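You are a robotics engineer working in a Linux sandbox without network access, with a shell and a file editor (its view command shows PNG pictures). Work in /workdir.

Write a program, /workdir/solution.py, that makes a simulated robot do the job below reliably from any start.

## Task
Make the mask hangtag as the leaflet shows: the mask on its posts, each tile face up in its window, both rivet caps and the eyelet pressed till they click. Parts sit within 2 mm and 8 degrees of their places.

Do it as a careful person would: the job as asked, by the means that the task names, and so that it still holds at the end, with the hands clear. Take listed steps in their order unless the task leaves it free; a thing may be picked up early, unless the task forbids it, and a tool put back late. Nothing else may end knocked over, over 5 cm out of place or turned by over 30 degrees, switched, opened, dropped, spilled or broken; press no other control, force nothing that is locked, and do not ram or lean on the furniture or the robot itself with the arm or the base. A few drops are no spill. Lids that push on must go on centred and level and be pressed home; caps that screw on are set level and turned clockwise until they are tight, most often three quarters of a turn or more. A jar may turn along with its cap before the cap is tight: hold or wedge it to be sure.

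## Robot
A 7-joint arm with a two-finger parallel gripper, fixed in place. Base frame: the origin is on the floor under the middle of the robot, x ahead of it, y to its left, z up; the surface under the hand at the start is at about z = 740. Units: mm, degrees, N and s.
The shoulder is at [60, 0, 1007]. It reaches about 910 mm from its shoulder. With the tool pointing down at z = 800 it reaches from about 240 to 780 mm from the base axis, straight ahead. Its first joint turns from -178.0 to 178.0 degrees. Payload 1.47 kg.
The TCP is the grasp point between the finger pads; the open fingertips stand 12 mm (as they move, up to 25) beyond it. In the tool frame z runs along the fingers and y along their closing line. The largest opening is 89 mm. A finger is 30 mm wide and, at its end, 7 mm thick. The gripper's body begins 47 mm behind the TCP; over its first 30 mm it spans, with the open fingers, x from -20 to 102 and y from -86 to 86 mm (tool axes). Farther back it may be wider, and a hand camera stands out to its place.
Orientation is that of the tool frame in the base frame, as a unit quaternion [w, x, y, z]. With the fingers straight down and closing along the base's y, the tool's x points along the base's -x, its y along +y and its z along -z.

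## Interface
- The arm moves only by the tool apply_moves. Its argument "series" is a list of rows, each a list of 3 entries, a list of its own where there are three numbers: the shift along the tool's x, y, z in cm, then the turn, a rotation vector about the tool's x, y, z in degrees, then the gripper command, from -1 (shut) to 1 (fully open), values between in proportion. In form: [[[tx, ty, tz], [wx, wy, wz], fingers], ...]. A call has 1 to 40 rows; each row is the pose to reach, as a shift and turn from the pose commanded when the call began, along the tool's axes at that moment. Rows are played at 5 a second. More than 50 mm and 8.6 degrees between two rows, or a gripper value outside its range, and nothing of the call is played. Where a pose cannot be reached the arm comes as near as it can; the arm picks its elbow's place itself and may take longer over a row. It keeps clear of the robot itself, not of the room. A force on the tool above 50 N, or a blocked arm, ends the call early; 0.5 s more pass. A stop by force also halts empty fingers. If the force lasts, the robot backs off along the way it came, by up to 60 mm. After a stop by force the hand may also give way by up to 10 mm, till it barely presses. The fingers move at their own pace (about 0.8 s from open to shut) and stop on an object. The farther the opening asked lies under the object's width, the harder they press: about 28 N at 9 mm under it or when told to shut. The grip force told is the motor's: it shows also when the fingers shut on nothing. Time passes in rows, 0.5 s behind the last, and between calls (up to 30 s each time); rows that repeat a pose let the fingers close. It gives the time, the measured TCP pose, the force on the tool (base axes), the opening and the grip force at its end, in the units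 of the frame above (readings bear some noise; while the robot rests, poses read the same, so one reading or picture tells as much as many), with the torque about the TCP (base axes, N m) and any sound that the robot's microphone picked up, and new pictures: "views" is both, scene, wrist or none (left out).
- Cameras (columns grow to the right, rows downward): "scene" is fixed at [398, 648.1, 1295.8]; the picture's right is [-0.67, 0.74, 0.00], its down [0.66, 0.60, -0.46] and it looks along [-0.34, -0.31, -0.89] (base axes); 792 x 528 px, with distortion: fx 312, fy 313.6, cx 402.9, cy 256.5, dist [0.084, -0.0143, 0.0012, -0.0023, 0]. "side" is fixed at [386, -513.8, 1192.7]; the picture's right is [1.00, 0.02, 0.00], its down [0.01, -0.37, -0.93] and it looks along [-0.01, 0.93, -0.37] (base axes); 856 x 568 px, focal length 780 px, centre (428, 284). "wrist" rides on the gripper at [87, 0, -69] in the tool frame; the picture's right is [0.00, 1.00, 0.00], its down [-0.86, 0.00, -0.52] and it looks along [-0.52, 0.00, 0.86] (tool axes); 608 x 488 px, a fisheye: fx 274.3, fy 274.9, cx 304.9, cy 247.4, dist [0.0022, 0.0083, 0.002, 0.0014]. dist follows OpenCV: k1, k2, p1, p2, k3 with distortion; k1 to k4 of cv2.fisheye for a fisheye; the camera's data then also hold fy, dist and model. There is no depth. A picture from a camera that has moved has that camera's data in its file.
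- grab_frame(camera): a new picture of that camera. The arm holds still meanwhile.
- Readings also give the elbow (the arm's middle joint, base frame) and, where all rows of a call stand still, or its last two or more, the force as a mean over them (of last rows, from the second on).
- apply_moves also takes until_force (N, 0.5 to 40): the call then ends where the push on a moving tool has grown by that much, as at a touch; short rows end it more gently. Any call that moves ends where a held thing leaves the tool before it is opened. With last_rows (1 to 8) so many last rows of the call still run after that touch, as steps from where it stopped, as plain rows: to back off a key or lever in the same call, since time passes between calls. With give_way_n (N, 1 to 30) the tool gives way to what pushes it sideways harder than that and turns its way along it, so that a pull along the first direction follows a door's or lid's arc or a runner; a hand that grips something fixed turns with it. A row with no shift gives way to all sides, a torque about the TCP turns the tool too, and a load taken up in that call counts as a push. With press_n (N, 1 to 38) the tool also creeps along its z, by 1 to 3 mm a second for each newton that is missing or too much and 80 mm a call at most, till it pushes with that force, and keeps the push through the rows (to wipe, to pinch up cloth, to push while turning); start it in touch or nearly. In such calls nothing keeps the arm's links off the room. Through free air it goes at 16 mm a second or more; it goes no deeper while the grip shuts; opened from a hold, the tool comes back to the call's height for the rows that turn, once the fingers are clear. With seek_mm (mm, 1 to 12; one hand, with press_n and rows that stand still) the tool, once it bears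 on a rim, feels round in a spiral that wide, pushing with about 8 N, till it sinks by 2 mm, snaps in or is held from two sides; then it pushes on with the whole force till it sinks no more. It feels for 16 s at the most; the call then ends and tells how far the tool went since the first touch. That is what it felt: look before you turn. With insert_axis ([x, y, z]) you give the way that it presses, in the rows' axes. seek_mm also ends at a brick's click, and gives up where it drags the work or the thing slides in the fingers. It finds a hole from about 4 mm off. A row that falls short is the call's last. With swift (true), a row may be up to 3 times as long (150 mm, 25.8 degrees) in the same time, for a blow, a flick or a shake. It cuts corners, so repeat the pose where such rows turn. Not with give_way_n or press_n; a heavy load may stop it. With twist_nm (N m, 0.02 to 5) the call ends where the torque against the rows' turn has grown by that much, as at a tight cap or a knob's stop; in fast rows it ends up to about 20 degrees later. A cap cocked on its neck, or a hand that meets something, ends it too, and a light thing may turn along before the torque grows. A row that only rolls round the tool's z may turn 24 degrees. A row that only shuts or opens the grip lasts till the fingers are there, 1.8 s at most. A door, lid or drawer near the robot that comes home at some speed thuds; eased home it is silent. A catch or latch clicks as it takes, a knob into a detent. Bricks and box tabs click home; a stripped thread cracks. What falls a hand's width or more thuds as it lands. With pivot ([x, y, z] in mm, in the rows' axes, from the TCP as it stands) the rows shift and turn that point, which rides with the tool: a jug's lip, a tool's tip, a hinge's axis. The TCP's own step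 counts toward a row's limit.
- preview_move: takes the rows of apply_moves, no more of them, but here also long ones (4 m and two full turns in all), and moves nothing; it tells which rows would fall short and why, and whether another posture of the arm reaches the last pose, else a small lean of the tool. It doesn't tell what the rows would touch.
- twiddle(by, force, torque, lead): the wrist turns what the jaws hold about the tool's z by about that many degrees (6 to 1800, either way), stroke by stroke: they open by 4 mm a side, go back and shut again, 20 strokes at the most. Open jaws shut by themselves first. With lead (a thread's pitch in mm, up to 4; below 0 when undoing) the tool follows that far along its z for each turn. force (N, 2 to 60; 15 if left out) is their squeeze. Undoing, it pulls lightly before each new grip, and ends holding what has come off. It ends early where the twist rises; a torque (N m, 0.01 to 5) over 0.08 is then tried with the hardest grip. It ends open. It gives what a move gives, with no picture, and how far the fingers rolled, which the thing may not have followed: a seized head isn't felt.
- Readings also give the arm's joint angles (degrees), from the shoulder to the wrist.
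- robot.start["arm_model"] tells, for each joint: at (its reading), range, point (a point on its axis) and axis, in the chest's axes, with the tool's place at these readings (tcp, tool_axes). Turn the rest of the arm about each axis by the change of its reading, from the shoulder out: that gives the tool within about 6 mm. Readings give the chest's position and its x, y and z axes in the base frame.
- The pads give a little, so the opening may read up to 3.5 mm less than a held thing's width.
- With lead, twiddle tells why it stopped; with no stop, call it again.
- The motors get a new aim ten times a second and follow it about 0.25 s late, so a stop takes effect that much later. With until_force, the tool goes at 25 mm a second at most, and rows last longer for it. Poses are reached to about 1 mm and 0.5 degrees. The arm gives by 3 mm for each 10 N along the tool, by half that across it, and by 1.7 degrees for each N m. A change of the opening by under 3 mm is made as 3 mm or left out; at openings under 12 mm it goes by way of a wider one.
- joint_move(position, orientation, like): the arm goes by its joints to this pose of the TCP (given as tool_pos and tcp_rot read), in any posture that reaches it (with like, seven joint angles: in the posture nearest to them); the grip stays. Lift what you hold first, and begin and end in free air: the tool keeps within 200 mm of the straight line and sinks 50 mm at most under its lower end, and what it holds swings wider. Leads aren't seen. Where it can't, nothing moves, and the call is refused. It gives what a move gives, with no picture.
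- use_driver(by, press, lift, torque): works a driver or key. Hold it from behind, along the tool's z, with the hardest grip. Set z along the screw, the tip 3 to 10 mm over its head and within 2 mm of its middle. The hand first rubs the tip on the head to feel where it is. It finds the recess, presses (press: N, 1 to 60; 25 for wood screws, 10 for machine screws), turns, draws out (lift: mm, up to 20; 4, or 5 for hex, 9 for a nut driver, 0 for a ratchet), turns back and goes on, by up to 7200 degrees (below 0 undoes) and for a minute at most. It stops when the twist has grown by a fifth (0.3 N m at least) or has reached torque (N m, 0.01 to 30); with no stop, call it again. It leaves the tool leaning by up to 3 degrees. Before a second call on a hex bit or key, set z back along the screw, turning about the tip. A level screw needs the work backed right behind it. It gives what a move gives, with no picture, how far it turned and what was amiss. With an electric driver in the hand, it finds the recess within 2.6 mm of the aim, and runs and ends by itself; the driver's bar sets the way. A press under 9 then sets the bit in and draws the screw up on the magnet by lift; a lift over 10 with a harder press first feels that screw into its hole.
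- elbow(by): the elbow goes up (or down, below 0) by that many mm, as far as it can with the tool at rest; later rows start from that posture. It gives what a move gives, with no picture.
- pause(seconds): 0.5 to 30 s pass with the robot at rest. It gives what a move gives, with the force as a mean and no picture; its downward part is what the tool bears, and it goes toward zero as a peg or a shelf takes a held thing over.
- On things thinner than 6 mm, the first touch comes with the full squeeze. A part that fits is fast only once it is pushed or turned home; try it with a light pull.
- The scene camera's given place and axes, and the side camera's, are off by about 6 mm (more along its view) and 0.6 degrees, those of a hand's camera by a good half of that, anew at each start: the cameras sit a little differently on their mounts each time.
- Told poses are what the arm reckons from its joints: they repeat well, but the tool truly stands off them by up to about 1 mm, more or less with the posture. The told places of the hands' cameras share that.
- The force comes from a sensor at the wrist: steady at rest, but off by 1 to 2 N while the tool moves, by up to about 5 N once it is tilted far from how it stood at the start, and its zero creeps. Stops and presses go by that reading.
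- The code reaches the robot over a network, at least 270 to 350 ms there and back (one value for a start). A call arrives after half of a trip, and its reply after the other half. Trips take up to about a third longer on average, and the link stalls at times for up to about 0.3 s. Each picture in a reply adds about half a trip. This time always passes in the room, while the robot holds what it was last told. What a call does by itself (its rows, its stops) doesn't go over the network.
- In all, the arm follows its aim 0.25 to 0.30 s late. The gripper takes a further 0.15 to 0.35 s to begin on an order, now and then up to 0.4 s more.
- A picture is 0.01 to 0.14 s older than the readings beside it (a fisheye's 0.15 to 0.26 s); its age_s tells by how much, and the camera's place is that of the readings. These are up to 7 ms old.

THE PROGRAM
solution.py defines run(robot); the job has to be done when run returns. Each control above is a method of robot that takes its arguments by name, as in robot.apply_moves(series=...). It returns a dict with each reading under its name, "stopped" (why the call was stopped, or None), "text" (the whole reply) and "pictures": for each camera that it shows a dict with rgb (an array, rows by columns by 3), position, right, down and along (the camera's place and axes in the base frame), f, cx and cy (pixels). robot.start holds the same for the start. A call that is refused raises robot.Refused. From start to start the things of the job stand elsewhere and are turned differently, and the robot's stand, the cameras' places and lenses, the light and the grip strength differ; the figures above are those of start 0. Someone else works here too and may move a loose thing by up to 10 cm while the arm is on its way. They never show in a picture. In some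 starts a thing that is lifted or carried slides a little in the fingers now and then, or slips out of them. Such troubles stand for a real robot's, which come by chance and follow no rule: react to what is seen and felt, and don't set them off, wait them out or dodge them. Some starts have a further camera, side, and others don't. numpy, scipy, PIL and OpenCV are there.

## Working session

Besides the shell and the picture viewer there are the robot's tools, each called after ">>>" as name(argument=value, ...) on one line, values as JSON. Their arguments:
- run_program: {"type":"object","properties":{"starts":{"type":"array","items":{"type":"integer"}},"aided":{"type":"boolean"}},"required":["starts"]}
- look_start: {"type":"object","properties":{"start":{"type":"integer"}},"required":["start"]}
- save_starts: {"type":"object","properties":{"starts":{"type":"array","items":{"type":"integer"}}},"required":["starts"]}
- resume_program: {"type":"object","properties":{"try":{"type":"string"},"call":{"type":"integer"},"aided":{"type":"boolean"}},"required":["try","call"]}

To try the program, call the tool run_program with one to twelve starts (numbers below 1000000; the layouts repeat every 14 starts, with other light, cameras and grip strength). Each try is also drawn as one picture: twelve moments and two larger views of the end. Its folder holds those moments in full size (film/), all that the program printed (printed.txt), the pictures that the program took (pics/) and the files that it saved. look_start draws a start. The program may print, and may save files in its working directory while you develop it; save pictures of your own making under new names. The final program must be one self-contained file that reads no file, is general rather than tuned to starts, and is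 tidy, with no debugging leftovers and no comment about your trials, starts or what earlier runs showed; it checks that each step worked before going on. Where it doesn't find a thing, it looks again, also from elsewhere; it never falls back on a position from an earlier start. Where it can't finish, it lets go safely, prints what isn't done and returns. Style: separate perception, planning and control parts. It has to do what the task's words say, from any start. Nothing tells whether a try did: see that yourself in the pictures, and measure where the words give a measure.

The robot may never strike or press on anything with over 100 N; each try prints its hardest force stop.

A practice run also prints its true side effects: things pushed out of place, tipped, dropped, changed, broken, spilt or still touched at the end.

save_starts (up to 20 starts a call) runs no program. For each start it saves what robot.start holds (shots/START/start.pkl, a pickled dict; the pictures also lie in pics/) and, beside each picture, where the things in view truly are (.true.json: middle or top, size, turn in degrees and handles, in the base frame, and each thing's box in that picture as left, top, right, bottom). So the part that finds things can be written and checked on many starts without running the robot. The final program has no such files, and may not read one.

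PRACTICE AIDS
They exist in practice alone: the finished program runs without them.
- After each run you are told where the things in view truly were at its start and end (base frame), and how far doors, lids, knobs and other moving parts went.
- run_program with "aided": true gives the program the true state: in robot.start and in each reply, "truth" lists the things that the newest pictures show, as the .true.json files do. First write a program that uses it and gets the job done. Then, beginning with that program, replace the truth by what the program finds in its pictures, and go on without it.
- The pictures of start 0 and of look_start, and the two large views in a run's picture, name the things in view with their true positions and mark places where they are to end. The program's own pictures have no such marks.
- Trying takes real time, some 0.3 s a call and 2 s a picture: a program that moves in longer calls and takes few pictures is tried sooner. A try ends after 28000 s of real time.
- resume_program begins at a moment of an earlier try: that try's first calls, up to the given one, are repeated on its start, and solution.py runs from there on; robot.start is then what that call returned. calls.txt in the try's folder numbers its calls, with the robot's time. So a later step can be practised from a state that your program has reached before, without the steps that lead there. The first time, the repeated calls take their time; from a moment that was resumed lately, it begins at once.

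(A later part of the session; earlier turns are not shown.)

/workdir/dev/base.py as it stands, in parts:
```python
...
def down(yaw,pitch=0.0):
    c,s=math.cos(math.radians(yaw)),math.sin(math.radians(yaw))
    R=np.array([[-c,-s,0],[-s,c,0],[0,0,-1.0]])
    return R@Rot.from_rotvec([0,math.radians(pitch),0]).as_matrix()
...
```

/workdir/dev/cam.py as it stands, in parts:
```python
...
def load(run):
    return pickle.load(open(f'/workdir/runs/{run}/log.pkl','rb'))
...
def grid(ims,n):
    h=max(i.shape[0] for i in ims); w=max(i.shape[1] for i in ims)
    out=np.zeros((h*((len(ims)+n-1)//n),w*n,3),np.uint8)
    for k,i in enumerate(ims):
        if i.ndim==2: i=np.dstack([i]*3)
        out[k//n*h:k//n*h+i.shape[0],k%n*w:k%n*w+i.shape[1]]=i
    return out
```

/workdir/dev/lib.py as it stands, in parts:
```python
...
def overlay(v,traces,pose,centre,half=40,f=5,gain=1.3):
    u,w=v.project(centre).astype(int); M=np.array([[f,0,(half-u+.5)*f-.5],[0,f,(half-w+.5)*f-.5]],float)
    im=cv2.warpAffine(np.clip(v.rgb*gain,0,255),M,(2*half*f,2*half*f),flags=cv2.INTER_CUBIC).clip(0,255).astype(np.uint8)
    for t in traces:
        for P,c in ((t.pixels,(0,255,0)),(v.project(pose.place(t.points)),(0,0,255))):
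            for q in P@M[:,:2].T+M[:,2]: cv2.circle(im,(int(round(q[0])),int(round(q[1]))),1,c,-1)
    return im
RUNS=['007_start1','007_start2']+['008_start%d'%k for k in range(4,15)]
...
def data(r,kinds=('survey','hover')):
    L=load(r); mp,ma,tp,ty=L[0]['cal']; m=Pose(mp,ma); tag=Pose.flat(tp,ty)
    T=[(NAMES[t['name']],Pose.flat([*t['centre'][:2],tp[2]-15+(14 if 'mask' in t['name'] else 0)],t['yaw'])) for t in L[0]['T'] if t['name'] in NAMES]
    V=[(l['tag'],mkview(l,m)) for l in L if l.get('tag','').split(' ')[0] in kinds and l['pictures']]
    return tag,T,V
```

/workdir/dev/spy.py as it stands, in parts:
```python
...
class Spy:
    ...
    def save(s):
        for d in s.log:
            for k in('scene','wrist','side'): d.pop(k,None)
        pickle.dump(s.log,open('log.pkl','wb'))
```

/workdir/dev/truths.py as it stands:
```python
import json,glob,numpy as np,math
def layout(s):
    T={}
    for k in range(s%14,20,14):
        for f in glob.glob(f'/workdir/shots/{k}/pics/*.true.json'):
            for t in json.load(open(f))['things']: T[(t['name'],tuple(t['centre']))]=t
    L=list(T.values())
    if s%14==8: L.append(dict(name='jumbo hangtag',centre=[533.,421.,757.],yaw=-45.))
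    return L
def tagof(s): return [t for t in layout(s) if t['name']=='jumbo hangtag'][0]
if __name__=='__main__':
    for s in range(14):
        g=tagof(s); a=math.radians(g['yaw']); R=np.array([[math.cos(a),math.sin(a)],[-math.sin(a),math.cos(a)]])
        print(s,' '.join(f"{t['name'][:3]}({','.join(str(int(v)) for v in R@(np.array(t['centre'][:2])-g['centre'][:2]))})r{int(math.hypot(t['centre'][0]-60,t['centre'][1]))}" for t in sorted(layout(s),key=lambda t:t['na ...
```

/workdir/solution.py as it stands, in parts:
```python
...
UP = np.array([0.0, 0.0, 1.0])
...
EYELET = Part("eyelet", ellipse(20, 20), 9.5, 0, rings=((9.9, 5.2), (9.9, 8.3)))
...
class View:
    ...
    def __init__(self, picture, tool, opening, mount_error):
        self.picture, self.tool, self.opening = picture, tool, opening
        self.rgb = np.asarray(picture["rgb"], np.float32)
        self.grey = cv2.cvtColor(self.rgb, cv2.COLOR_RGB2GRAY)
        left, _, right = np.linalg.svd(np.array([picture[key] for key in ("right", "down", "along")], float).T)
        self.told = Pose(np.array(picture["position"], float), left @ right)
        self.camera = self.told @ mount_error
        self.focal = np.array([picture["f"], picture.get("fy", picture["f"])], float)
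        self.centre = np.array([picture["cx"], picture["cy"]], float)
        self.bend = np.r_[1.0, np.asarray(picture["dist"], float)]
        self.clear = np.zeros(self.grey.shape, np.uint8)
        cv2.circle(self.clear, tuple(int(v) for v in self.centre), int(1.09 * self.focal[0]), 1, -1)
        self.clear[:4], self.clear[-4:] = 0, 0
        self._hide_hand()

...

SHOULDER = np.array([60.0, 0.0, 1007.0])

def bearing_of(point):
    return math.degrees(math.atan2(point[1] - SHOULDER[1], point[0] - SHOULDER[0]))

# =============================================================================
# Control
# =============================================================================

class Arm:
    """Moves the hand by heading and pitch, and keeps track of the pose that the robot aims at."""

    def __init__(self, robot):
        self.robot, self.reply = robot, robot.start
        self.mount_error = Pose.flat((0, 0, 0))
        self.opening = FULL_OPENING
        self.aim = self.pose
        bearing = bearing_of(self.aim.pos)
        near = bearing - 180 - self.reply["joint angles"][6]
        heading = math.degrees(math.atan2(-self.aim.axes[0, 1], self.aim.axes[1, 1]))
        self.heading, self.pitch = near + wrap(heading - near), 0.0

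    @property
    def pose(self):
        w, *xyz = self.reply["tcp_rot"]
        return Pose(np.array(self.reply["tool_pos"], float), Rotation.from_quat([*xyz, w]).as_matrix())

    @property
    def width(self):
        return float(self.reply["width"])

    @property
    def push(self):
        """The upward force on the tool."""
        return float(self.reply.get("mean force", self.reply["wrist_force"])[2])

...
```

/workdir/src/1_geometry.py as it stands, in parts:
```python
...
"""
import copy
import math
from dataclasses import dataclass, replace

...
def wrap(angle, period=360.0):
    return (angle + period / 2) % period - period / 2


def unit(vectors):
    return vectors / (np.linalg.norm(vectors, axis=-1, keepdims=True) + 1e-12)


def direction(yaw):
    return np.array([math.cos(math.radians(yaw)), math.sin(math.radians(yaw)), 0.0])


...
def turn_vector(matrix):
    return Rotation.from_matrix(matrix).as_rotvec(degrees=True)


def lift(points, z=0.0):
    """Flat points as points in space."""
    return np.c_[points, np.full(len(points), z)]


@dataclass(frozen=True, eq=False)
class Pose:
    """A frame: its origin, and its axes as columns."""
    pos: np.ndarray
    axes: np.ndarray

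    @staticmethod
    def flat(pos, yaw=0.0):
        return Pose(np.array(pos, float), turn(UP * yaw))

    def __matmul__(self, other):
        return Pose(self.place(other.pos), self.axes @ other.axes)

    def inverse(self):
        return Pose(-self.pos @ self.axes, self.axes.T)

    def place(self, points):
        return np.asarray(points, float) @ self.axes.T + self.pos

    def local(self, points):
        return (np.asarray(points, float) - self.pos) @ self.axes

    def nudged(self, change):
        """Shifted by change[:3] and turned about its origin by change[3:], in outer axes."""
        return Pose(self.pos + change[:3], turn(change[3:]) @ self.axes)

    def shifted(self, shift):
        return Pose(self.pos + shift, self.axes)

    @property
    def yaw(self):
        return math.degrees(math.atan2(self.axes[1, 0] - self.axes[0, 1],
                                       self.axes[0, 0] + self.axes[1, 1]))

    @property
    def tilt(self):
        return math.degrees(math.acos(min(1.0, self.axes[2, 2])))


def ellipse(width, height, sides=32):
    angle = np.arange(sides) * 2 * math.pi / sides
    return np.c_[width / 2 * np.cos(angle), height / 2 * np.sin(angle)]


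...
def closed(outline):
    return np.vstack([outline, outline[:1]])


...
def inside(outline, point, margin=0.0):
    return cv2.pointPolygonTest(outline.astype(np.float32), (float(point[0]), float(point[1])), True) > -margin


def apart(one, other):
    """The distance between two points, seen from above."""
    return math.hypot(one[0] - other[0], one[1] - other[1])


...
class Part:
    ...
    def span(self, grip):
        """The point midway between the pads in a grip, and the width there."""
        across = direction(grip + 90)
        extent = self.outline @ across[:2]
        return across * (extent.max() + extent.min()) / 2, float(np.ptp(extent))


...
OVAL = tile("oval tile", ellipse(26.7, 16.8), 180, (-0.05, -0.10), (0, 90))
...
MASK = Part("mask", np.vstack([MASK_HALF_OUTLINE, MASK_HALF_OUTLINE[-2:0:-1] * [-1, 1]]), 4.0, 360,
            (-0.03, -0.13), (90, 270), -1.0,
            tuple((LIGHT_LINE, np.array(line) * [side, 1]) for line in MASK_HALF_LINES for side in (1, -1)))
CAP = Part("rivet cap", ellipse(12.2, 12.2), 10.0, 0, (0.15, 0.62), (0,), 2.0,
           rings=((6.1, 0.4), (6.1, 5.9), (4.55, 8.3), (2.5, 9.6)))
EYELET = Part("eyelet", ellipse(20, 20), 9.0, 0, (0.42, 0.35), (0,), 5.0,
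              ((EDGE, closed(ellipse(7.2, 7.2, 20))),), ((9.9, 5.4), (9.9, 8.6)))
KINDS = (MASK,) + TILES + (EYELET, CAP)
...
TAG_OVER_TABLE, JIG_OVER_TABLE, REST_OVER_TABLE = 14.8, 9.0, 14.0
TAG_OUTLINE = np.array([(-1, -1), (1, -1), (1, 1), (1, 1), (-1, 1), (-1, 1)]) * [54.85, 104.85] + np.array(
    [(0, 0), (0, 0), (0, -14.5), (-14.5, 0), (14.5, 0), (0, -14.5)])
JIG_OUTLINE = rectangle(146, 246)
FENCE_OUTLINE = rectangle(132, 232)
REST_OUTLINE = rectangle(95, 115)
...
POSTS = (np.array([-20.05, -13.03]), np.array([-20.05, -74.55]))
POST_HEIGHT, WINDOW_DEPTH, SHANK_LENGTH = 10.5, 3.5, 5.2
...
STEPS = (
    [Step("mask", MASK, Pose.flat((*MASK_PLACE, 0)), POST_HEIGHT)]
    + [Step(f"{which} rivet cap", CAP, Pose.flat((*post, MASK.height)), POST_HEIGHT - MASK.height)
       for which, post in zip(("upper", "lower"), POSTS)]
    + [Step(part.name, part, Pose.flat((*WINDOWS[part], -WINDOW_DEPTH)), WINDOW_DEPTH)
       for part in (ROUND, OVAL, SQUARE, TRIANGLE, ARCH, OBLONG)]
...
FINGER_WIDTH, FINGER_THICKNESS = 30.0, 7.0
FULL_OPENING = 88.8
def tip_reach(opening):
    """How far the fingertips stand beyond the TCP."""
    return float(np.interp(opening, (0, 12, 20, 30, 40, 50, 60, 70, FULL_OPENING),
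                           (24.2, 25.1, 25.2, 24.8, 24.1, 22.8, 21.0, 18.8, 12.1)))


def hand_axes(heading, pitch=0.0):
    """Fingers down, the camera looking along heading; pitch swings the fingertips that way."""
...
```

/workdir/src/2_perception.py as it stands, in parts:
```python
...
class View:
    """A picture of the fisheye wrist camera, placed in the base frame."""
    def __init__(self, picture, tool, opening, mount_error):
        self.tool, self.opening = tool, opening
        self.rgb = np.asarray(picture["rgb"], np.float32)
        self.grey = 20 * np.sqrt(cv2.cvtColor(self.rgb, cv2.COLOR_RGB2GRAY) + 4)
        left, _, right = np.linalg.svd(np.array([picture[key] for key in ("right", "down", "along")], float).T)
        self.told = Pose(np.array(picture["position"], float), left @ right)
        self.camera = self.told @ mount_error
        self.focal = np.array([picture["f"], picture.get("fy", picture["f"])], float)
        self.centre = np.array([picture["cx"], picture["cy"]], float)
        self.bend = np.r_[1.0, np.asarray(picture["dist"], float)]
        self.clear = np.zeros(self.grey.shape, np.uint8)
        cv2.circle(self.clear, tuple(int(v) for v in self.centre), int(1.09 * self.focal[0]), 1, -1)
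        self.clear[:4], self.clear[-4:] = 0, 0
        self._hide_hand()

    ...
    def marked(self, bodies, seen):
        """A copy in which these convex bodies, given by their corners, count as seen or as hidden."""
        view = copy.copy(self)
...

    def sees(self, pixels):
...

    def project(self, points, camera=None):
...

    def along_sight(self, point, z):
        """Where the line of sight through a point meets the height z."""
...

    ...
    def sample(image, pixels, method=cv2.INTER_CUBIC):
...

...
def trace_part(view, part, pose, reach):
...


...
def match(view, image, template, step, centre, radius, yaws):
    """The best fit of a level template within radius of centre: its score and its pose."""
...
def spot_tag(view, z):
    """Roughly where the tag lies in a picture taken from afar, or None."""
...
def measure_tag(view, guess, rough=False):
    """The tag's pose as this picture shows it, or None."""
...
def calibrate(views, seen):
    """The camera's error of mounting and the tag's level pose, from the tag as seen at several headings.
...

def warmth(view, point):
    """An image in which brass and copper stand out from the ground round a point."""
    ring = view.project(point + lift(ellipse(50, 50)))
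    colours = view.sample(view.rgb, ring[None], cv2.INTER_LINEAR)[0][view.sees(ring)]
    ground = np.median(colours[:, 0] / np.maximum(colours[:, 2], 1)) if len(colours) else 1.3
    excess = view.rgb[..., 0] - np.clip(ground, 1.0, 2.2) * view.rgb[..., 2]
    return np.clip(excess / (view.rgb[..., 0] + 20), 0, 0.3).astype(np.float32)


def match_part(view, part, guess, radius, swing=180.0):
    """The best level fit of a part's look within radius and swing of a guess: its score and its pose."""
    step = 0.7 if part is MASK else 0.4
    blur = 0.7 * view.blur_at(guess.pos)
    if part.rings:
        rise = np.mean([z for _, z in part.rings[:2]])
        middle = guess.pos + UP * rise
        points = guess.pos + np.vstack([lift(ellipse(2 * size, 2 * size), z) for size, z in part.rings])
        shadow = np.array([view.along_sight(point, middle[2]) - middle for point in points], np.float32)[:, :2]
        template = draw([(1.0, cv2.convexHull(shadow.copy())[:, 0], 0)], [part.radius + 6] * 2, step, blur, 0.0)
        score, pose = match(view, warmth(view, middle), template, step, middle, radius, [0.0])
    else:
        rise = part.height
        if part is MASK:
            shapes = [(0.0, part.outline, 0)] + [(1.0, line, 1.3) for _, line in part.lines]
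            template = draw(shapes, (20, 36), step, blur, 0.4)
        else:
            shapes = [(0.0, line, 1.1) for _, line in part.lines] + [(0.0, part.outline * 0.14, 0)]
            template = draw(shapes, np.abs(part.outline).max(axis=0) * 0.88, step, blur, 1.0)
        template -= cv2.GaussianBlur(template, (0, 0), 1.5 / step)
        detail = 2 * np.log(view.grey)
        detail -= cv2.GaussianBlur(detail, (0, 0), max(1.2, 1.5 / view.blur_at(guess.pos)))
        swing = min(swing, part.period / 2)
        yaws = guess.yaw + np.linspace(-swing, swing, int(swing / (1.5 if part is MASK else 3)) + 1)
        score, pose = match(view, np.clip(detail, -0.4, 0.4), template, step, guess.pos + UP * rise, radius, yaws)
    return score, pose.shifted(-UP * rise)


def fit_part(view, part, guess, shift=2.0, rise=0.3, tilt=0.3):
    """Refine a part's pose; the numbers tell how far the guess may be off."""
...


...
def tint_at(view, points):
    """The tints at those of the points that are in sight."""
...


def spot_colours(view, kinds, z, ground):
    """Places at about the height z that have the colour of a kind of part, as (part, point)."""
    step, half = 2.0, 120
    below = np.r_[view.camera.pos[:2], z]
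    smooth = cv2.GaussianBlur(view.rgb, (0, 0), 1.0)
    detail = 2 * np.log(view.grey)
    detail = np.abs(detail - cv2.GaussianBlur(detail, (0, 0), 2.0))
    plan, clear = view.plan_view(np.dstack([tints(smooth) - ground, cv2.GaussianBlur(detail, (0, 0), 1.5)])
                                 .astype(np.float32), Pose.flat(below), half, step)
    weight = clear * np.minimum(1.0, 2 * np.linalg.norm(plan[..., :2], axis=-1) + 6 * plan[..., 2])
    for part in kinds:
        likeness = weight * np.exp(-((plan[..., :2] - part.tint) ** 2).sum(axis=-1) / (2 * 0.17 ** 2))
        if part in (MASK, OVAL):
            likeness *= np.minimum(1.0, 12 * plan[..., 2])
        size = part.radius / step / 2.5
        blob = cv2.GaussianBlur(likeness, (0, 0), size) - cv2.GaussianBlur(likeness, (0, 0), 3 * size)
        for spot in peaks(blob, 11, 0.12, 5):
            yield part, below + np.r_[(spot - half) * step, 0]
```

```bash
cd /workdir; cat > dev/t4.py <<'E'
import pickle,numpy as np
np.set_printoptions(precision=2,suppress=True,linewidth=200)
out,miss=pickle.load(open('v/t3.pkl','rb'))
for n in sorted({o[2] for o in out}):
    O=[o for o in out if o[2]==n and o[8]<265]
    P=np.array([(o[5],o[6],o[7],o[9],o[11]) for o in O if o[3]]); 
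    print(n,len(P),'score',np.percentile(P[:,0],[2,10,50]),'count',np.percentile(P[:,1],[2,10,50]),'share',np.percentile(P[:,2],[2,10,50]),'yaw',np.percentile(P[:,3],[98,100]),'tint',np.percentile(P[:,4],[50,90,98]))
    N=sorted([o for o in O if not o[3]],key=lambda o:-o[5]*o[7])
    for o in N[:5]: print('    neg',o[0],o[1],o[4],'%.2f %d %.2f d%.0f td %.2f'%(o[5],o[6],o[7],o[8],o[11]),o[10][:2].round())
E
python3 dev/t4.py
```

```text
arched tile 66 score [0.43 0.76 0.88] count [23.4 54.  55. ] share [0.8 1.  1. ] yaw [1.3  1.43] tint [0.05 0.09 0.11]
    neg 007_start1 3 ['arched tile'] 0.33 6 0.75 d195 td 0.08 [-106.  -30.]
    neg 007_start1 7 ['square tile'] 0.37 30 0.55 d247 td 0.28 [241.   1.]
    neg 008_start7 14 [] 0.35 31 0.56 d204 td 0.38 [111. 187.]
    neg 008_start11 16 [] 0.32 11 0.52 d224 td 0.09 [505.  50.]
    neg 008_start12 11 [] 0.34 24 0.44 d234 td 0.35 [-98. 243.]
eyelet 69 score [0.82 0.93 0.97] count [34. 37. 52.] share [0.49 0.59 0.74] yaw [0. 0.] tint [0.08 0.26 0.35]
    neg 008_start13 7 ['round tile'] 0.78 35 0.50 d260 td 0.33 [214. -43.]
    neg 007_start1 5 ['triangular tile'] 0.75 33 0.47 d229 td 0.16 [ 168. -189.]
    neg 008_start14 12 ['round tile'] 0.77 32 0.46 d262 td 0.32 [ 255. -101.]
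    neg 008_start11 6 ['triangular tile'] 0.71 32 0.46 d261 td 0.14 [ 326. -100.]
    neg 008_start14 5 ['triangular tile'] 0.72 31 0.44 d246 td 0.15 [ 120. -110.]
mask 67 score [0.52 0.68 0.8 ] count [149.48 312.6  377.  ] share [0.94 0.97 0.99] yaw [0.68 0.72] tint [0.01 0.03 0.04]
    neg 007_start1 0 [] 0.15 0 0.00 d226 td 0.10 [ 20. -31.]
    neg 007_start1 0 [] 0.16 0 0.00 d186 td 0.10 [-30.  15.]
    neg 007_start1 0 [] 0.16 0 0.00 d214 td 0.20 [42. 98.]
    neg 007_start1 0 [] 0.22 0 0.00 d224 td 0.11 [-36. -65.]
    neg 007_start1 2 [] 0.15 0 0.00 d257 td 0.28 [ -73. -100.]
oblong tile 75 score [0.41 0.71 0.86] count [22.68 41.4  66.  ] share [0.61 0.79 1.  ] yaw [1.35 2.28] tint [0.02 0.04 0.06]
    neg 008_start6 12 [] 0.49 31 0.47 d217 td 0.32 [ 68. 264.]
    neg 008_start7 14 [] 0.46 25 0.38 d221 td 0.29 [121. 210.]
    neg 008_start4 14 [] 0.36 23 0.35 d214 td 0.38 [134. 182.]
    neg 007_start2 16 [] 0.25 0 0.00 d214 td 0.01 [509. -31.]
    neg 007_start2 17 [] 0.29 0 0.00 d188 td 0.08 [520. -20.]
oval tile 69 score [0.7  0.77 0.88] count [53.08 61.4  64.  ] share [0.87 0.98 1.  ] yaw [2.69 3.86] tint [0.03 0.09 0.13]
    neg 008_start7 14 [] 0.44 35 0.66 d246 td 0.07 [126. 242.]
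    neg 008_start14 11 ['oval tile'] 0.37 18 0.67 d167 td 0.01 [187.  15.]
    neg 008_start6 12 [] 0.42 34 0.53 d240 td 0.07 [ 72. 295.]
    neg 008_start11 1 [] 0.32 40 0.62 d215 td 0.04 [-189.    4.]
    neg 007_start2 0 [] 0.31 38 0.59 d223 td 0.03 [-187.    8.]
rivet cap 137 score [0.83 0.93 0.97] count [22.44 32.8  47.  ] share [0.56 0.73 0.92] yaw [0. 0.] tint [0.19 0.33 0.38]
    neg 008_start4 14 [] 0.78 28 0.54 d256 td 0.28 [161. 235.]
    neg 007_start1 8 [] 0.55 24 0.71 d261 td 0.51 [-61.  65.]
    neg 008_start13 4 ['triangular tile'] 0.66 24 0.56 d205 td 0.29 [130. -26.]
    neg 008_start6 9 [] 0.79 23 0.44 d255 td 0.29 [-207. -303.]
    neg 008_start13 11 ['triangular tile'] 0.50 35 0.67 d248 td 0.29 [130. -30.]
round tile 85 score [0.49 0.67 0.86] count [25.04 57.   64.  ] share [0.89 1.   1.  ] yaw [0. 0.] tint [0.03 0.1  0.16]
    neg 008_start8 10 ['eyelet'] 0.31 21 0.33 d197 td 0.28 [-299. -106.]
    neg 007_start1 0 ['eyelet'] 0.14 0 0.00 d240 td 0.32 [-174.  -58.]
    neg 007_start1 1 ['eyelet'] 0.11 0 0.00 d249 td 0.26 [-173.  -66.]
    neg 007_start1 8 ['eyelet'] 0.17 0 0.00 d213 td 0.27 [-182.  -66.]
    neg 007_start1 10 ['eyelet'] 0.22 0 0.00 d166 td 0.27 [-181.  -67.]
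square tile 67 score [0.71 0.82 0.92] count [40.6 63.  64. ] share [0.98 1.   1.  ] yaw [0.71 1.11] tint [0.16 0.23 0.28]
    neg 008_start11 6 ['triangular tile'] 0.42 35 0.55 d261 td 0.30 [ 328. -100.]
    neg 007_start2 5 ['triangular tile'] 0.41 28 0.55 d252 td 0.25 [112. -35.]
    neg 008_start4 13 ['triangular tile'] 0.40 35 0.55 d219 td 0.20 [272. -54.]
    neg 008_start8 17 ['triangular tile'] 0.40 31 0.48 d251 td 0.33 [198. -91.]
    neg 008_start13 4 ['triangular tile'] 0.37 19 0.51 d204 td 0.33 [122. -25.]
triangular tile 79 score [0.46 0.54 0.77] count [32.68 48.8  60.  ] share [0.76 0.87 1.  ] yaw [0.92 0.95] tint [0.08 0.19 0.25]
    neg 008_start7 13 ['triangular tile'] 0.80 60 1.00 d160 td 0.02 [153.  29.]
    neg 008_start7 7 ['triangular tile'] 0.78 60 1.00 d203 td 0.07 [153.  29.]
    neg 008_start7 16 ['triangular tile'] 0.61 46 0.77 d261 td 0.05 [154.  29.]
    neg 008_start10 5 ['square tile'] 0.32 21 0.75 d201 td 0.23 [266. -28.]
    neg 008_start4 14 [] 0.38 34 0.57 d249 td 0.33 [155. 228.]
```

```bash
cd /workdir; cat > dev/t5.py <<'E'
import sys; sys.path.insert(0,'dev')
from lib import *
out,miss=pickle.load(open('v/t3.pkl','rb'))
items=[(r,vi) for r,vi,n,d in miss if n=='eyelet']+[(o[0],o[1]) for o in sorted([o for o in out if o[2]=='eyelet' and o[3] and o[8]<265],key=lambda o:o[5]*o[7])[:6]]
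ims=[];w=[]
for r,vi in items:
    tag,T,V=data(r); v=V[vi][1]; P=[P for p,P in T if p is EYELET][0]
    ims.append(overlay(v,trace_part(v,EYELET,P,2),P,P.pos+UP*7,half=25,f=3,gain=1))
    u,q=v.project(P.pos+UP*7).astype(int); W=warmth(v,P.pos+UP*7)[max(q-25,0):q+25,u-25:u+25]; w.append(cv2.resize((W*800).astype(np.uint8),(150,150)))
    t=tint_at(v,P.place(lift(ellipse(14,14),9))); print(r,vi,np.median(t,0),match_part(v,EYELET,P,7)[0])
save('a.png',grid(ims+w,12))
E
python3 dev/t5.py
```

```text
007_start2 2 [0.24 0.36] 0.9237862229347229
008_start5 2 [0.32 0.34] 0.9336933493614197
008_start11 1 [0.27 0.4 ] 0.9557557702064514
008_start11 8 [0.06 0.2 ] 0.4833207130432129
008_start14 8 [0.13 0.25] 0.521467924118042
008_start14 9 [0.32 0.37] 0.9668912887573242
008_start12 9 [0.58 0.5 ] 0.9206929802894592
008_start6 11 [0.65 0.67] 0.979152262210846
008_start9 13 [0.6  0.56] 0.9295836091041565
008_start10 8 [0.57 0.54] 0.9481527805328369
008_start9 9 [0.57 0.52] 0.9119675159454346
008_start9 11 [0.69 0.72] 0.989189863204956
```

View /workdir/v/a.png

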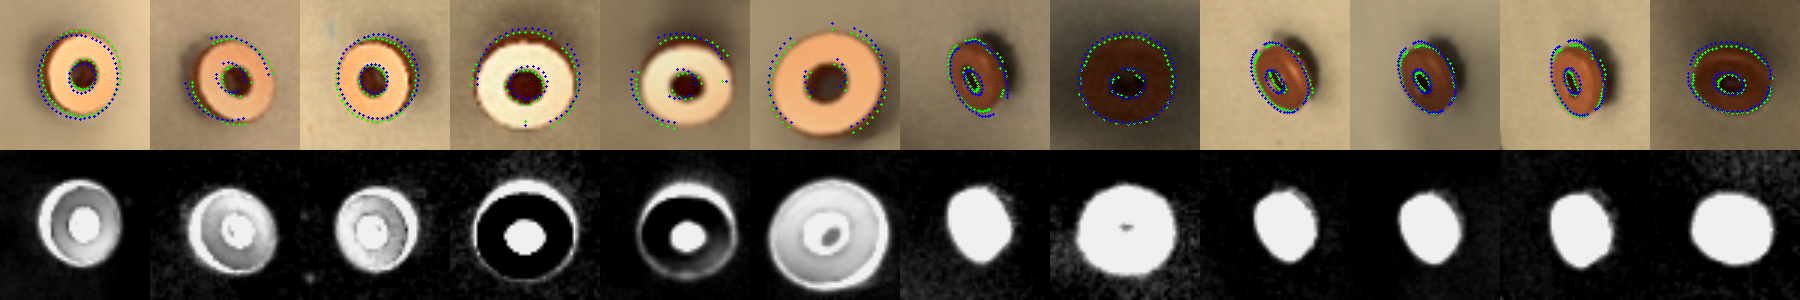

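```bash
cd /workdir; python3 - <<'E'
s=open('src/2_perception.py').read()
a=s.index('def warmth('); b=s.index('def match_part(')
s=s[:a]+'''def warmth(view, point):
    """An image in which brass and copper, also in glare, stand out from the ground round a point."""
    ring = view.project(point + lift(ellipse(50, 50)))
    colours = view.sample(view.rgb, ring[None], cv2.INTER_LINEAR)[0][view.sees(ring)]
    if not len(colours):
        return np.zeros_like(view.grey)
    red, blue = view.rgb[..., 0], view.rgb[..., 2]
    excess = red - np.clip(np.median(colours[:, 0] / np.maximum(colours[:, 2], 1)), 1.0, 2.2) * blue
    glare = (red - 1.15 * np.percentile(colours[:, 0], 85)) * (red > 1.15 * blue)
    return np.clip(np.maximum(excess, glare * 1.5) / (red + 20), 0, 0.3).astype(np.float32)


'''+s[b:]
s=s.replace('''        score, pose = match(view, warmth(view, middle), template, step, middle, radius, [0.0])
''','''        score, pose = match(view, warmth(view, middle), template, step, middle, radius, [0.0])
        pose = Pose.flat(pose.pos, guess.yaw)
''')
s=s.replace('''.sum(axis=-1) / (2 * 0.17 ** 2))''','''.sum(axis=-1)
                                   / (2 * (0.24 if part is EYELET else 0.17) ** 2))''')
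s+='''

@dataclass(frozen=True, eq=False)
class Sighting:
    part: Part
    pose: Pose
    score: float


def recognise(view, part, guess, radius, swing=180.0):
    """A part that lies face up near a guess, or None."""
    score, pose = match_part(view, part, guess, radius, swing)
    if score < (0.82 if part.rings else 0.5):
        return None
    fit = fit_part(view, part, pose, rise=2.0 if part is MASK else 0.3)
    if fit.count < 24 or fit.share < (0.4 if part.rings else 0.7):
        return None
    return Sighting(part, Pose.flat(fit.pose.pos, fit.pose.yaw), score)


def measure_held(view, part, expected):
    """The pose of the part between the fingers, or None if it does not sit about as expected."""
    view = view.marked([expected.place(1.6 * part.hull - 0.3 * part.height * UP)], True)
    guesses = [expected, match_part(view, part, expected, 6, 6)[1]]
    fit = max((fit_part(view, part, guess) for guess in guesses), key=lambda found: found.count)
    free = fit_part(view, part, fit.pose, 3, 3, 5)  #DBG
    say('held', view.tool.local(fit.pose.pos) - view.tool.local(expected.pos), 'yaw %.1f' % wrap(fit.pose.yaw - expected.yaw), fit.count, '%.2f' % fit.share, 'free', view.tool.local(free.pose.pos) - view.tool.local(expected.pos), turn_vector(view.tool.axes.T @ free.pose.axes @ expected.axes.T @ view.tool.axes), free.count)  #DBG
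    if fit.share < (0.35 if part.rings else 0.6) or np.linalg.norm(fit.pose.pos - expected.pos) > 4:
        return None
    return fit.pose


def top_points(outline, frame):
    """Points that cover a level convex face."""
    rim = closed(outline)
    rim = np.vstack([np.linspace(start, end, math.ceil(np.linalg.norm(end - start) / 2.5), endpoint=False)
                     for start, end in zip(rim[:-1], rim[1:])])
    scales = np.linspace(1, 0, math.ceil(np.linalg.norm(outline, axis=1).max() / 5), endpoint=False)
    return frame.place(lift(np.vstack([rim * scale for scale in scales])))


class Bench:
    """What is known of the work place: the tag, the loose parts and the steps that are done."""

    def __init__(self, tag, views):
        self.tag, self.table = tag, tag.pos[2] - TAG_OVER_TABLE
        around = tag.place(lift(ellipse(240, 300, 64), -TAG_OVER_TABLE))
        self.ground = np.median(np.vstack([tint_at(view, around) for view in views]), axis=0)
        self.loose, self.done, self.views = [], [], []
        self.rest = None        # where the raised rest is, on which the mask waits

    def seat(self, step):
        return self.tag @ step.seat

    def needed(self, part):
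        return sum(step.part is part and step not in self.done for step in STEPS)

    def known(self, part):
        return [seen for seen in self.loose if seen.part is part]

    def floor(self, point):
        """The height of what a part lies on at this place."""
        local = self.tag.local(point)
        if inside(TAG_OUTLINE, local, 3):
            return self.table + TAG_OVER_TABLE
        return self.table + (JIG_OVER_TABLE if inside(JIG_OUTLINE, local) else 0)

    def forget(self, sighting):
        self.loose = [seen for seen in self.loose if seen is not sighting]

    def note(self, sighting):
        """Enter a loose part in place of what was known of it or of its spot."""
        self.loose = [seen for seen in self.loose if apart(seen.pose.pos, sighting.pose.pos) > 11
                      and (seen.part is not sighting.part or seen.part is CAP)] + [sighting]
        if sighting.part is MASK and sighting.pose.pos[2] > self.floor(sighting.pose.pos) + REST_OVER_TABLE / 2:
            self.rest = self.rest or Pose.flat(sighting.pose.pos - UP * 7, self.tag.yaw)

    def finish(self, step):
        self.done.append(step)
        self.loose = [seen for seen in self.loose if self.needed(seen.part)]

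    def observe(self, view):
        """Enter the loose parts that a picture shows."""
        self.views = self.views[-23:] + [view]
        found = []
        for part, point in spot_colours(view, [kind for kind in KINDS if self.needed(kind)], self.table + 8,
                                        self.ground):
            if np.linalg.norm(point - view.camera.pos) > 265 or any(
                    apart(point, seen.pose.pos) < seen.part.radius for seen in found):
                continue
            sighting = self._examine(view, part, point)
            if sighting and all(apart(sighting.pose.pos, self.seat(step).pos) > 9 or step.part is MASK
                                for step in self.done):
                found.append(sighting)
        for sighting in sorted(found, key=lambda seen: seen.score):
            self.note(sighting)

    def _examine(self, view, part, point):
        rise, sightings = 0.7 * part.height, []
        for level in (0.0, JIG_OVER_TABLE, TAG_OVER_TABLE):
            guess = Pose.flat(view.along_sight(point, self.table + level + rise) - UP * rise)
            if abs(self.floor(guess.pos) - guess.pos[2]) < 1 or (part is MASK and level == TAG_OVER_TABLE):
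                sightings.append(recognise(view, part, guess, 20 if part is MASK else 7))
        return max(filter(None, sightings), key=lambda seen: seen.score, default=None)

    def update_tag(self, view, hiding=()):
        """Measure the tag anew, as it has a little play in its jig; tell whether that worked."""
        bodies = [self.seat(step).place(step.part.hull) for step in self.done] + list(hiding)
        pose = measure_tag(view.marked(bodies, False), self.tag)
        if pose is not None:
            self.tag = Pose.flat(pose.pos, pose.yaw)
        return pose is not None

    def is_seated(self, view, step):
        """Whether a picture shows the step's part down in its seat."""
        part, seat = step.part, self.seat(step)
        fits = [fit_part(view, part, guess, 1.0, 1.0, 3.0) for guess in (seat, match_part(view, part, seat, 6, 9)[1])]
        fit = max(fits, key=lambda found: found.count)
        off = seat.inverse() @ fit.pose
        say('seated?', step.name, off.pos, 'yaw %.1f tilt %.1f' % (off.yaw, off.tilt), fit.count, '%.2f' % fit.share)  #DBG
        return bool(fit.count >= 18 and fit.share > (0.35 if part.rings else 0.6) and np.linalg.norm(off.pos) < 1.7
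                    and (part.rings or off.tilt < 3.5) and abs(off.yaw) < 6)

    def is_bare(self, point, radius):
        """Whether a recent picture shows nothing but the table round a point."""
        disc = point + lift(np.vstack([ellipse(size, size) for size in np.linspace(10, 2 * radius, 6)]))
        for view in reversed(self.views):
            tint = tint_at(view, disc)
            if len(tint) == len(disc) and np.linalg.norm(point - view.camera.pos) < 300:
                return (np.linalg.norm(tint - self.ground, axis=1) < 0.13).mean() > 0.95
        return False

    def obstacles(self, but=None, jig=True):
        """Points on top of everything that fingertips must keep off."""
        faces = [(seen.part.outline, seen.pose.shifted(UP * seen.part.height)) for seen in self.loose
                 if seen is not but]
        faces += [(step.part.outline, self.seat(step).shifted(UP * step.part.height)) for step in self.done]
        faces += [(ellipse(4, 4, 6), self.tag @ Pose.flat((*post, POST_HEIGHT))) for post in POSTS]
        if jig:
            faces += [(JIG_OUTLINE, self.tag.shifted(UP * (JIG_OVER_TABLE - TAG_OVER_TABLE))),
                      (FENCE_OUTLINE, self.tag)]
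        if self.rest:
            faces.append((REST_OUTLINE, self.rest))
        return np.vstack([top_points(outline, frame) for outline, frame in faces])
'''
open('src/2_perception.py','w').write(s)

s=open('src/1_geometry.py').read()
s=s.replace("(0.42, 0.35), (0,), 5.0","(0.38, 0.30), (0,), 5.0")
s+='''

SHOULDER = np.array([60.0, 0.0, 1007.0])
WRIST_BEHIND_TCP, WRIST_OFFSET, ARM_STRETCH = 246.7, 76.0, 637.0


def bearing_of(point):
    return math.degrees(math.atan2(point[1] - SHOULDER[1], point[0] - SHOULDER[0]))


@dataclass(frozen=True, eq=False)
class Stance:
    """A pose of the hand. Its heading counts whole turns, as the wrist cannot turn for ever."""
    pos: np.ndarray
    heading: float
    pitch: float = 0.0

    @staticmethod
    def at(pos, heading, pitch=0.0):
        """The stance with this heading that lies within the wrist's range."""
        middle = bearing_of(pos) - 180
        return Stance(np.array(pos, float), middle + wrap(heading - middle), pitch)

    @property
    def pose(self):
        return Pose(self.pos, hand_axes(self.heading, self.pitch))

    @property
    def roll(self):
        """The angle of the arm's last joint, with the elbow up."""
        return bearing_of(self.pos) - 180 - self.heading

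    def raised(self, height):
        return replace(self, pos=self.pos + UP * height)
'''
open('src/1_geometry.py','w').write(s)
E
cat > src/3_planning.py <<'E'


# =============================================================================
# Planning
# =============================================================================

CRUISE = 66.0           # the TCP's height over the table at which a held part clears everything
RELEASE = 6.0           # how much wider than a part the fingers open to let go of it
LEAFLET_FOOT, LEAFLET_LEAN = 125.0, 0.5     # the leaflet stands behind the jig and leans back


@dataclass(frozen=True, eq=False)
class Grasp:
    """How a part is held: the hand's heading in the part's frame, its pitch and its fingertips' height."""
    part: Part
    grip: float
    pitch: float
    tip: float
    spare: float = RELEASE      # how much wider than the part the fingers stand before they close

    @property
    def width(self):
        return self.part.span(self.grip)[1]

    @property
    def opening(self):
        return self.width + self.spare

    def tips(self, pose):
        """The middle of the fingertips. A pitched hand takes the part near their lower corner."""
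        return (pose.place(self.part.span(self.grip)[0]) + direction(pose.yaw + self.grip) * 7 * np.sign(self.pitch)
                + UP * (self.tip + FINGER_WIDTH / 2 * abs(math.sin(math.radians(self.pitch)))))

    def stance(self, pose):
        heading = pose.yaw + self.grip
        return Stance.at(self.tips(pose) - hand_axes(heading, self.pitch)[:, 2] * tip_reach(self.width),
                         heading, self.pitch)


@dataclass(frozen=True, eq=False)
class Carry:
    """A planned grasp and the pose to which it brings the part: its seat, or a better place on the table."""
    cost: float
    grasp: Grasp
    goal: Pose
    to_seat: bool


def cheapest(options):
    return min(options, key=lambda option: option[0], default=(math.inf, None))


def strain(bench, stance, opening):
    """How awkward a stance is; infinite if the arm cannot take it or the hand's body has no room."""
    pose = stance.pose
    along = pose.axes[:, 2]
    flange = stance.pos - along * WRIST_BEHIND_TCP - SHOULDER
    stretch = np.linalg.norm(flange - WRIST_OFFSET * unit(flange - along * (flange @ along)))
    knuckle = 60 + 0.3 * opening
    body = pose.place([(x, side * y, -47) for x, y in ((102, 30), (20, knuckle), (-20, knuckle)) for side in (-1, 1)])
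    foot = max(LEAFLET_FOOT, bench.tag.local(stance.pos + along * 25)[1] + 30)
    overlap = (bench.tag.local(body)[:, 1] - foot - LEAFLET_LEAN * (body[:, 2] - bench.table)).max()
    lean = abs(stance.pitch)
    if (abs(stance.roll) > 150 - lean or not 170 + 9 * lean < stretch < ARM_STRETCH or overlap > 10
            or body[:, 2].min() < bench.table + 40):
        return math.inf
    return (max(0.0, abs(stance.roll) - 80) / 35) ** 2 + lean / 5 + max(0.0, overlap + 15) / 5


def finger_gap(grasp, pose, obstacles):
    """The least room that the fingers have beside them."""
    obstacles = obstacles[obstacles[:, 2] > pose.pos[2] + grasp.tip - 0.5]
    x, y, _ = np.abs(Pose.flat(grasp.tips(pose), pose.yaw + grasp.grip).local(obstacles)).T
    inner, outer = grasp.width / 2, grasp.opening / 2 + FINGER_THICKNESS
    gaps = np.hypot(np.maximum(x - FINGER_WIDTH / 2 - abs(grasp.pitch) / 5, 0),
                    np.maximum(np.maximum(inner - y, y - outer), 0))
    return float(gaps.min(initial=50.0))


def hold_cost(bench, grasp, pose, obstacles):
    cost = strain(bench, grasp.stance(pose), grasp.opening)
    if cost == math.inf:
        return cost
    gap = finger_gap(grasp, pose, obstacles)
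    return cost + max(0.0, 5 - gap) ** 2 / 4 if gap > 1 else math.inf


def near_to(obstacles, pose):
    return obstacles[np.linalg.norm(obstacles[:, :2] - pose.pos[:2], axis=1) < 70]


def best_pick(bench, grasp, pose, obstacles):
    """The best of the grasps that are alike by the part's symmetry, with its cost."""
    tip = max(grasp.tip, bench.floor(pose.pos) + 0.8 - pose.pos[2])
    options = [(extra, replace(grasp, grip=grasp.grip + turned, spare=spare, tip=tip))
               for turned in grasp.part.turns for spare, extra in ((14, 0), (9, 1), (5.5, 3))]
    return cheapest((extra + hold_cost(bench, option, pose, obstacles), option) for extra, option in options)


def seatings(bench, step):
    """The grasps in which a step's part can be fitted, each with its cost and the hand's heading at the seat."""
    part, seat = step.part, bench.seat(step)
    obstacles = near_to(bench.obstacles(jig=False, but=bench.nearest(part, seat)), seat)
    for rank, grip in enumerate(part.grips):
        for pitch in (0, -6, 6, -10, 10) if part.rings else (0,):
            grasp = Grasp(part, grip, pitch, part.tip)
            cost, heading = cheapest((hold_cost(bench, replace(grasp, grip=grip + turned), seat, obstacles),
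                                      seat.yaw + grip + turned) for turned in part.turns)
            if cost < math.inf:
                yield cost + (4 if part is OVAL else 0.3) * rank, grasp, heading


def plan_fitting(bench, step, pose, ways, obstacles):
    """The best carry straight from a pose to the step's seat, with its cost."""
    options = []
    for seat_cost, way, heading in ways:
        cost, grasp = best_pick(bench, way, pose, obstacles)
        if cost < math.inf:
            goal = Pose.flat(bench.seat(step).pos, heading - grasp.grip)
            options.append((cost + seat_cost, Carry(cost + seat_cost, grasp, goal, True)))
    return cheapest(options)


def free_spots(bench, part, near, but=None):
    """Bare places on the table with room for the fingers all round, the nearest first."""
    obstacles = bench.obstacles(but)[::3, :2]
    spots = [bench.tag.place((x, y, -TAG_OVER_TABLE)) for x in range(-360, 361, 20) for y in range(-150, 41, 20)]
    for spot in sorted(spots, key=lambda spot: apart(spot, near)):
        if (360 < apart(spot, SHOULDER) < 660 and np.linalg.norm(obstacles - spot[:2], axis=1).min() > part.radius + 30
                and bench.is_bare(spot, part.radius + 20)):
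            yield spot


def plan_shift(bench, step, sighting, ways, obstacles):
    """The best carry to a place and turn on the table from which the part is easier to fit, with its cost."""
    part, options = step.part, []
    picks = [best_pick(bench, Grasp(part, grip, pitch, tip), sighting.pose, obstacles) for grip in part.grips
             for pitch in (0, -8, 8, -14, 14, -20, -26, -32)
             for tip in ((min(part.tip, 4.0), max(part.tip, part.height - 3.5)) if not pitch else (min(part.tip, 1.5),))]
    picks = sorted((pick for pick in picks if pick[0] < math.inf), key=lambda pick: pick[0])[:4]
    for spot in itertools.islice(free_spots(bench, part, sighting.pose.pos, sighting), 0, 9, 4):
        for yaw in range(0, 360, 20):
            goal = Pose.flat(spot, yaw)
            cost, grasp = cheapest((cost + strain(bench, grasp.stance(goal), grasp.opening), grasp)
                                   for cost, grasp in picks)
            if cost < math.inf:
                cost += min(20.0, plan_fitting(bench, step, goal, ways, obstacles[:0])[0]) + 6
                options.append((cost, Carry(cost, grasp, goal, False)))
        if options:
            break
    return cheapest(options)


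def plan_carry(bench, step, sighting):
    """The next carry for a step's part, or None if it cannot be taken where it lies."""
    ways = list(seatings(bench, step))
    obstacles = near_to(bench.obstacles(sighting), sighting.pose)
    direct = plan_fitting(bench, step, sighting.pose, ways, obstacles)
    if direct[0] < 8 or not ways:
        return direct[1]
    return cheapest([direct, plan_shift(bench, step, sighting, ways, obstacles)])[1]


def in_the_open(bench, stance, z):
    """The nearest stance at the height z in which the hand can turn clear of the leaflet and of the arm's reach."""
    pos = np.r_[stance.pos[:2], z] - bench.tag.axes[:, 1] * max(0.0, bench.tag.local(stance.pos)[1] - 45)
    return replace(stance, pos=pos - direction(bearing_of(pos)) * max(0.0, apart(pos, SHOULDER) - 680))


def route(bench, start, goal):
    """The stances of a way that goes up, turns in the open, and comes down."""
    z = max(bench.table + CRUISE, min(start.pos[2], goal.pos[2]))
    over = [stance.raised(max(0.0, z - stance.pos[2])) for stance in (start, goal)]
    if apart(start.pos, goal.pos) < 25 and abs(start.heading - goal.heading) < 20:
        return [over[0], over[1], goal]
    return [over[0]] + [in_the_open(bench, stance, stance.pos[2]) for stance in over] + [over[1], goal]


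def lookout(bench, spot, heading, height=120.0):
    """A stance from which the camera sees a spot well."""
    stance = Stance.at(spot + direction(heading) * 47, heading)
    stance = in_the_open(bench, stance, bench.table + height)
    return replace(stance, heading=stance.heading + stance.roll - np.clip(stance.roll, -135, 135))


def survey_stances(bench):
    """Stances that look over the table round the jig."""
    spots = [(-90, 40), (-270, 40), (-270, -130), (-90, -130), (90, -130), (270, -130), (270, 40), (90, 40)]
    return [lookout(bench, bench.tag.place((x, y, 0)), bench.tag.yaw - 90) for x, y in spots]


def search_stances(bench, near):
    """Stances for finding a lost part: round its last place, then over the whole table from other sides."""
    around = [lookout(bench, near, bearing_of(near) + side) for side in (-180, -70, -290)]
    spots = sorted((bench.tag.place((x, y, 0)) for x in range(-380, 381, 190) for y in (120, -30, -180)),
                   key=lambda spot: apart(spot, near))
    return (around + sorted(survey_stances(bench), key=lambda stance: apart(stance.pos, near))
            + [lookout(bench, spot, bearing_of(spot) + side) for side in (-60, -300) for spot in spots])
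E
cat > src/4_control.py <<'E'


# =============================================================================
# Control
# =============================================================================

class Mishap(Exception):
    """Something went otherwise than planned, and can be tried again."""


class Arm:
    """Moves the hand through stances, and keeps track of the pose that the robot aims at."""

    def __init__(self, robot):
        self.robot, self.reply = robot, robot.start
        self.mount_error = Pose.flat((0, 0, 0))
        self.opening = FULL_OPENING
        self.load = 0.0         # the width of the part that the fingers hold
        self.clicks = 0
        self._take_stock(bearing_of(self.pose.pos) - 180 - self.reply["joint angles"][6])

    @property
    def pose(self):
        w, *xyz = self.reply["tcp_rot"]
        return Pose(np.array(self.reply["tool_pos"], float), Rotation.from_quat([*xyz, w]).as_matrix())

    @property
    def width(self):
        return float(self.reply["width"])

    def view(self):
        if "wrist" not in self.reply["pictures"]:
            self._play([self.stance], views="wrist")
        return View(self.reply["pictures"]["wrist"], self.pose, self.width, self.mount_error)

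    def _take_stock(self, near_heading):
        """Take the measured pose as the one that the robot aims at."""
        self.aim = self.pose
        heading = math.degrees(math.atan2(-self.aim.axes[0, 1], self.aim.axes[1, 1]))
        pitch = math.degrees(math.asin(self.aim.axes[:, 2] @ direction(heading)))
        self.stance = Stance(self.aim.pos, near_heading + wrap(heading - near_heading), pitch)

    def _rows(self, goal, start, step):
        """Evenly spaced stances after start, up to goal."""
        count = max(1, math.ceil(max(np.linalg.norm(goal.pos - start.pos) / step,
                                     math.hypot(goal.heading - start.heading, goal.pitch - start.pitch) / 7.5)))
        return [Stance(start.pos + (goal.pos - start.pos) * share,
                       start.heading + (goal.heading - start.heading) * share,
                       start.pitch + (goal.pitch - start.pitch) * share) for share in np.arange(1, count + 1) / count]

    def _play(self, stances, views="none", **options):
        """Play one call; tell whether it was stopped early."""
        start, before = self.aim, self.stance
        rows = [[(start.local(stance.pos) / 10).tolist(), turn_vector(start.axes.T @ stance.pose.axes).tolist(),
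                 2 * self.opening / FULL_OPENING - 1] for stance in stances]
        self.reply = self.robot.apply_moves(series=rows, views=views, **options)
        self.clicks += sum(line.count("snap") + line.count("click") for line in self.reply["text"].split("\n")
                           if line.startswith("heard"))
        self.stance, self.aim = stances[-1], stances[-1].pose
        stopped, short = bool(self.reply["stopped"]), "out of reach" in self.reply["text"]
        if stopped and "until_force" in options:
            way = unit(self.aim.pos - start.pos)
            self.stance = replace(self.stance, pos=start.pos + way * (way @ (self.pose.pos - start.pos)))
            self.aim = self.stance.pose
        elif stopped or short or "press_n" in options:
            self._take_stock((before.heading + self.stance.heading) / 2)
        if self.load and self.width < self.load - 4:
            raise Mishap("the part slipped out of the fingers")
        if short or (stopped and not options):
            raise Mishap(self.reply["stopped"] or "a pose was out of reach")
        return stopped

    def move(self, *stances, step=45.0, look=False):
        """Go through these stances in straight lines, halting briefly at each."""
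        rows = [self.stance]
        for stance in stances:
            if np.linalg.norm(stance.pos - rows[-1].pos) > 0.1 or abs(stance.heading - rows[-1].heading) > 0.05 or (
                    abs(stance.pitch - rows[-1].pitch) > 0.05):
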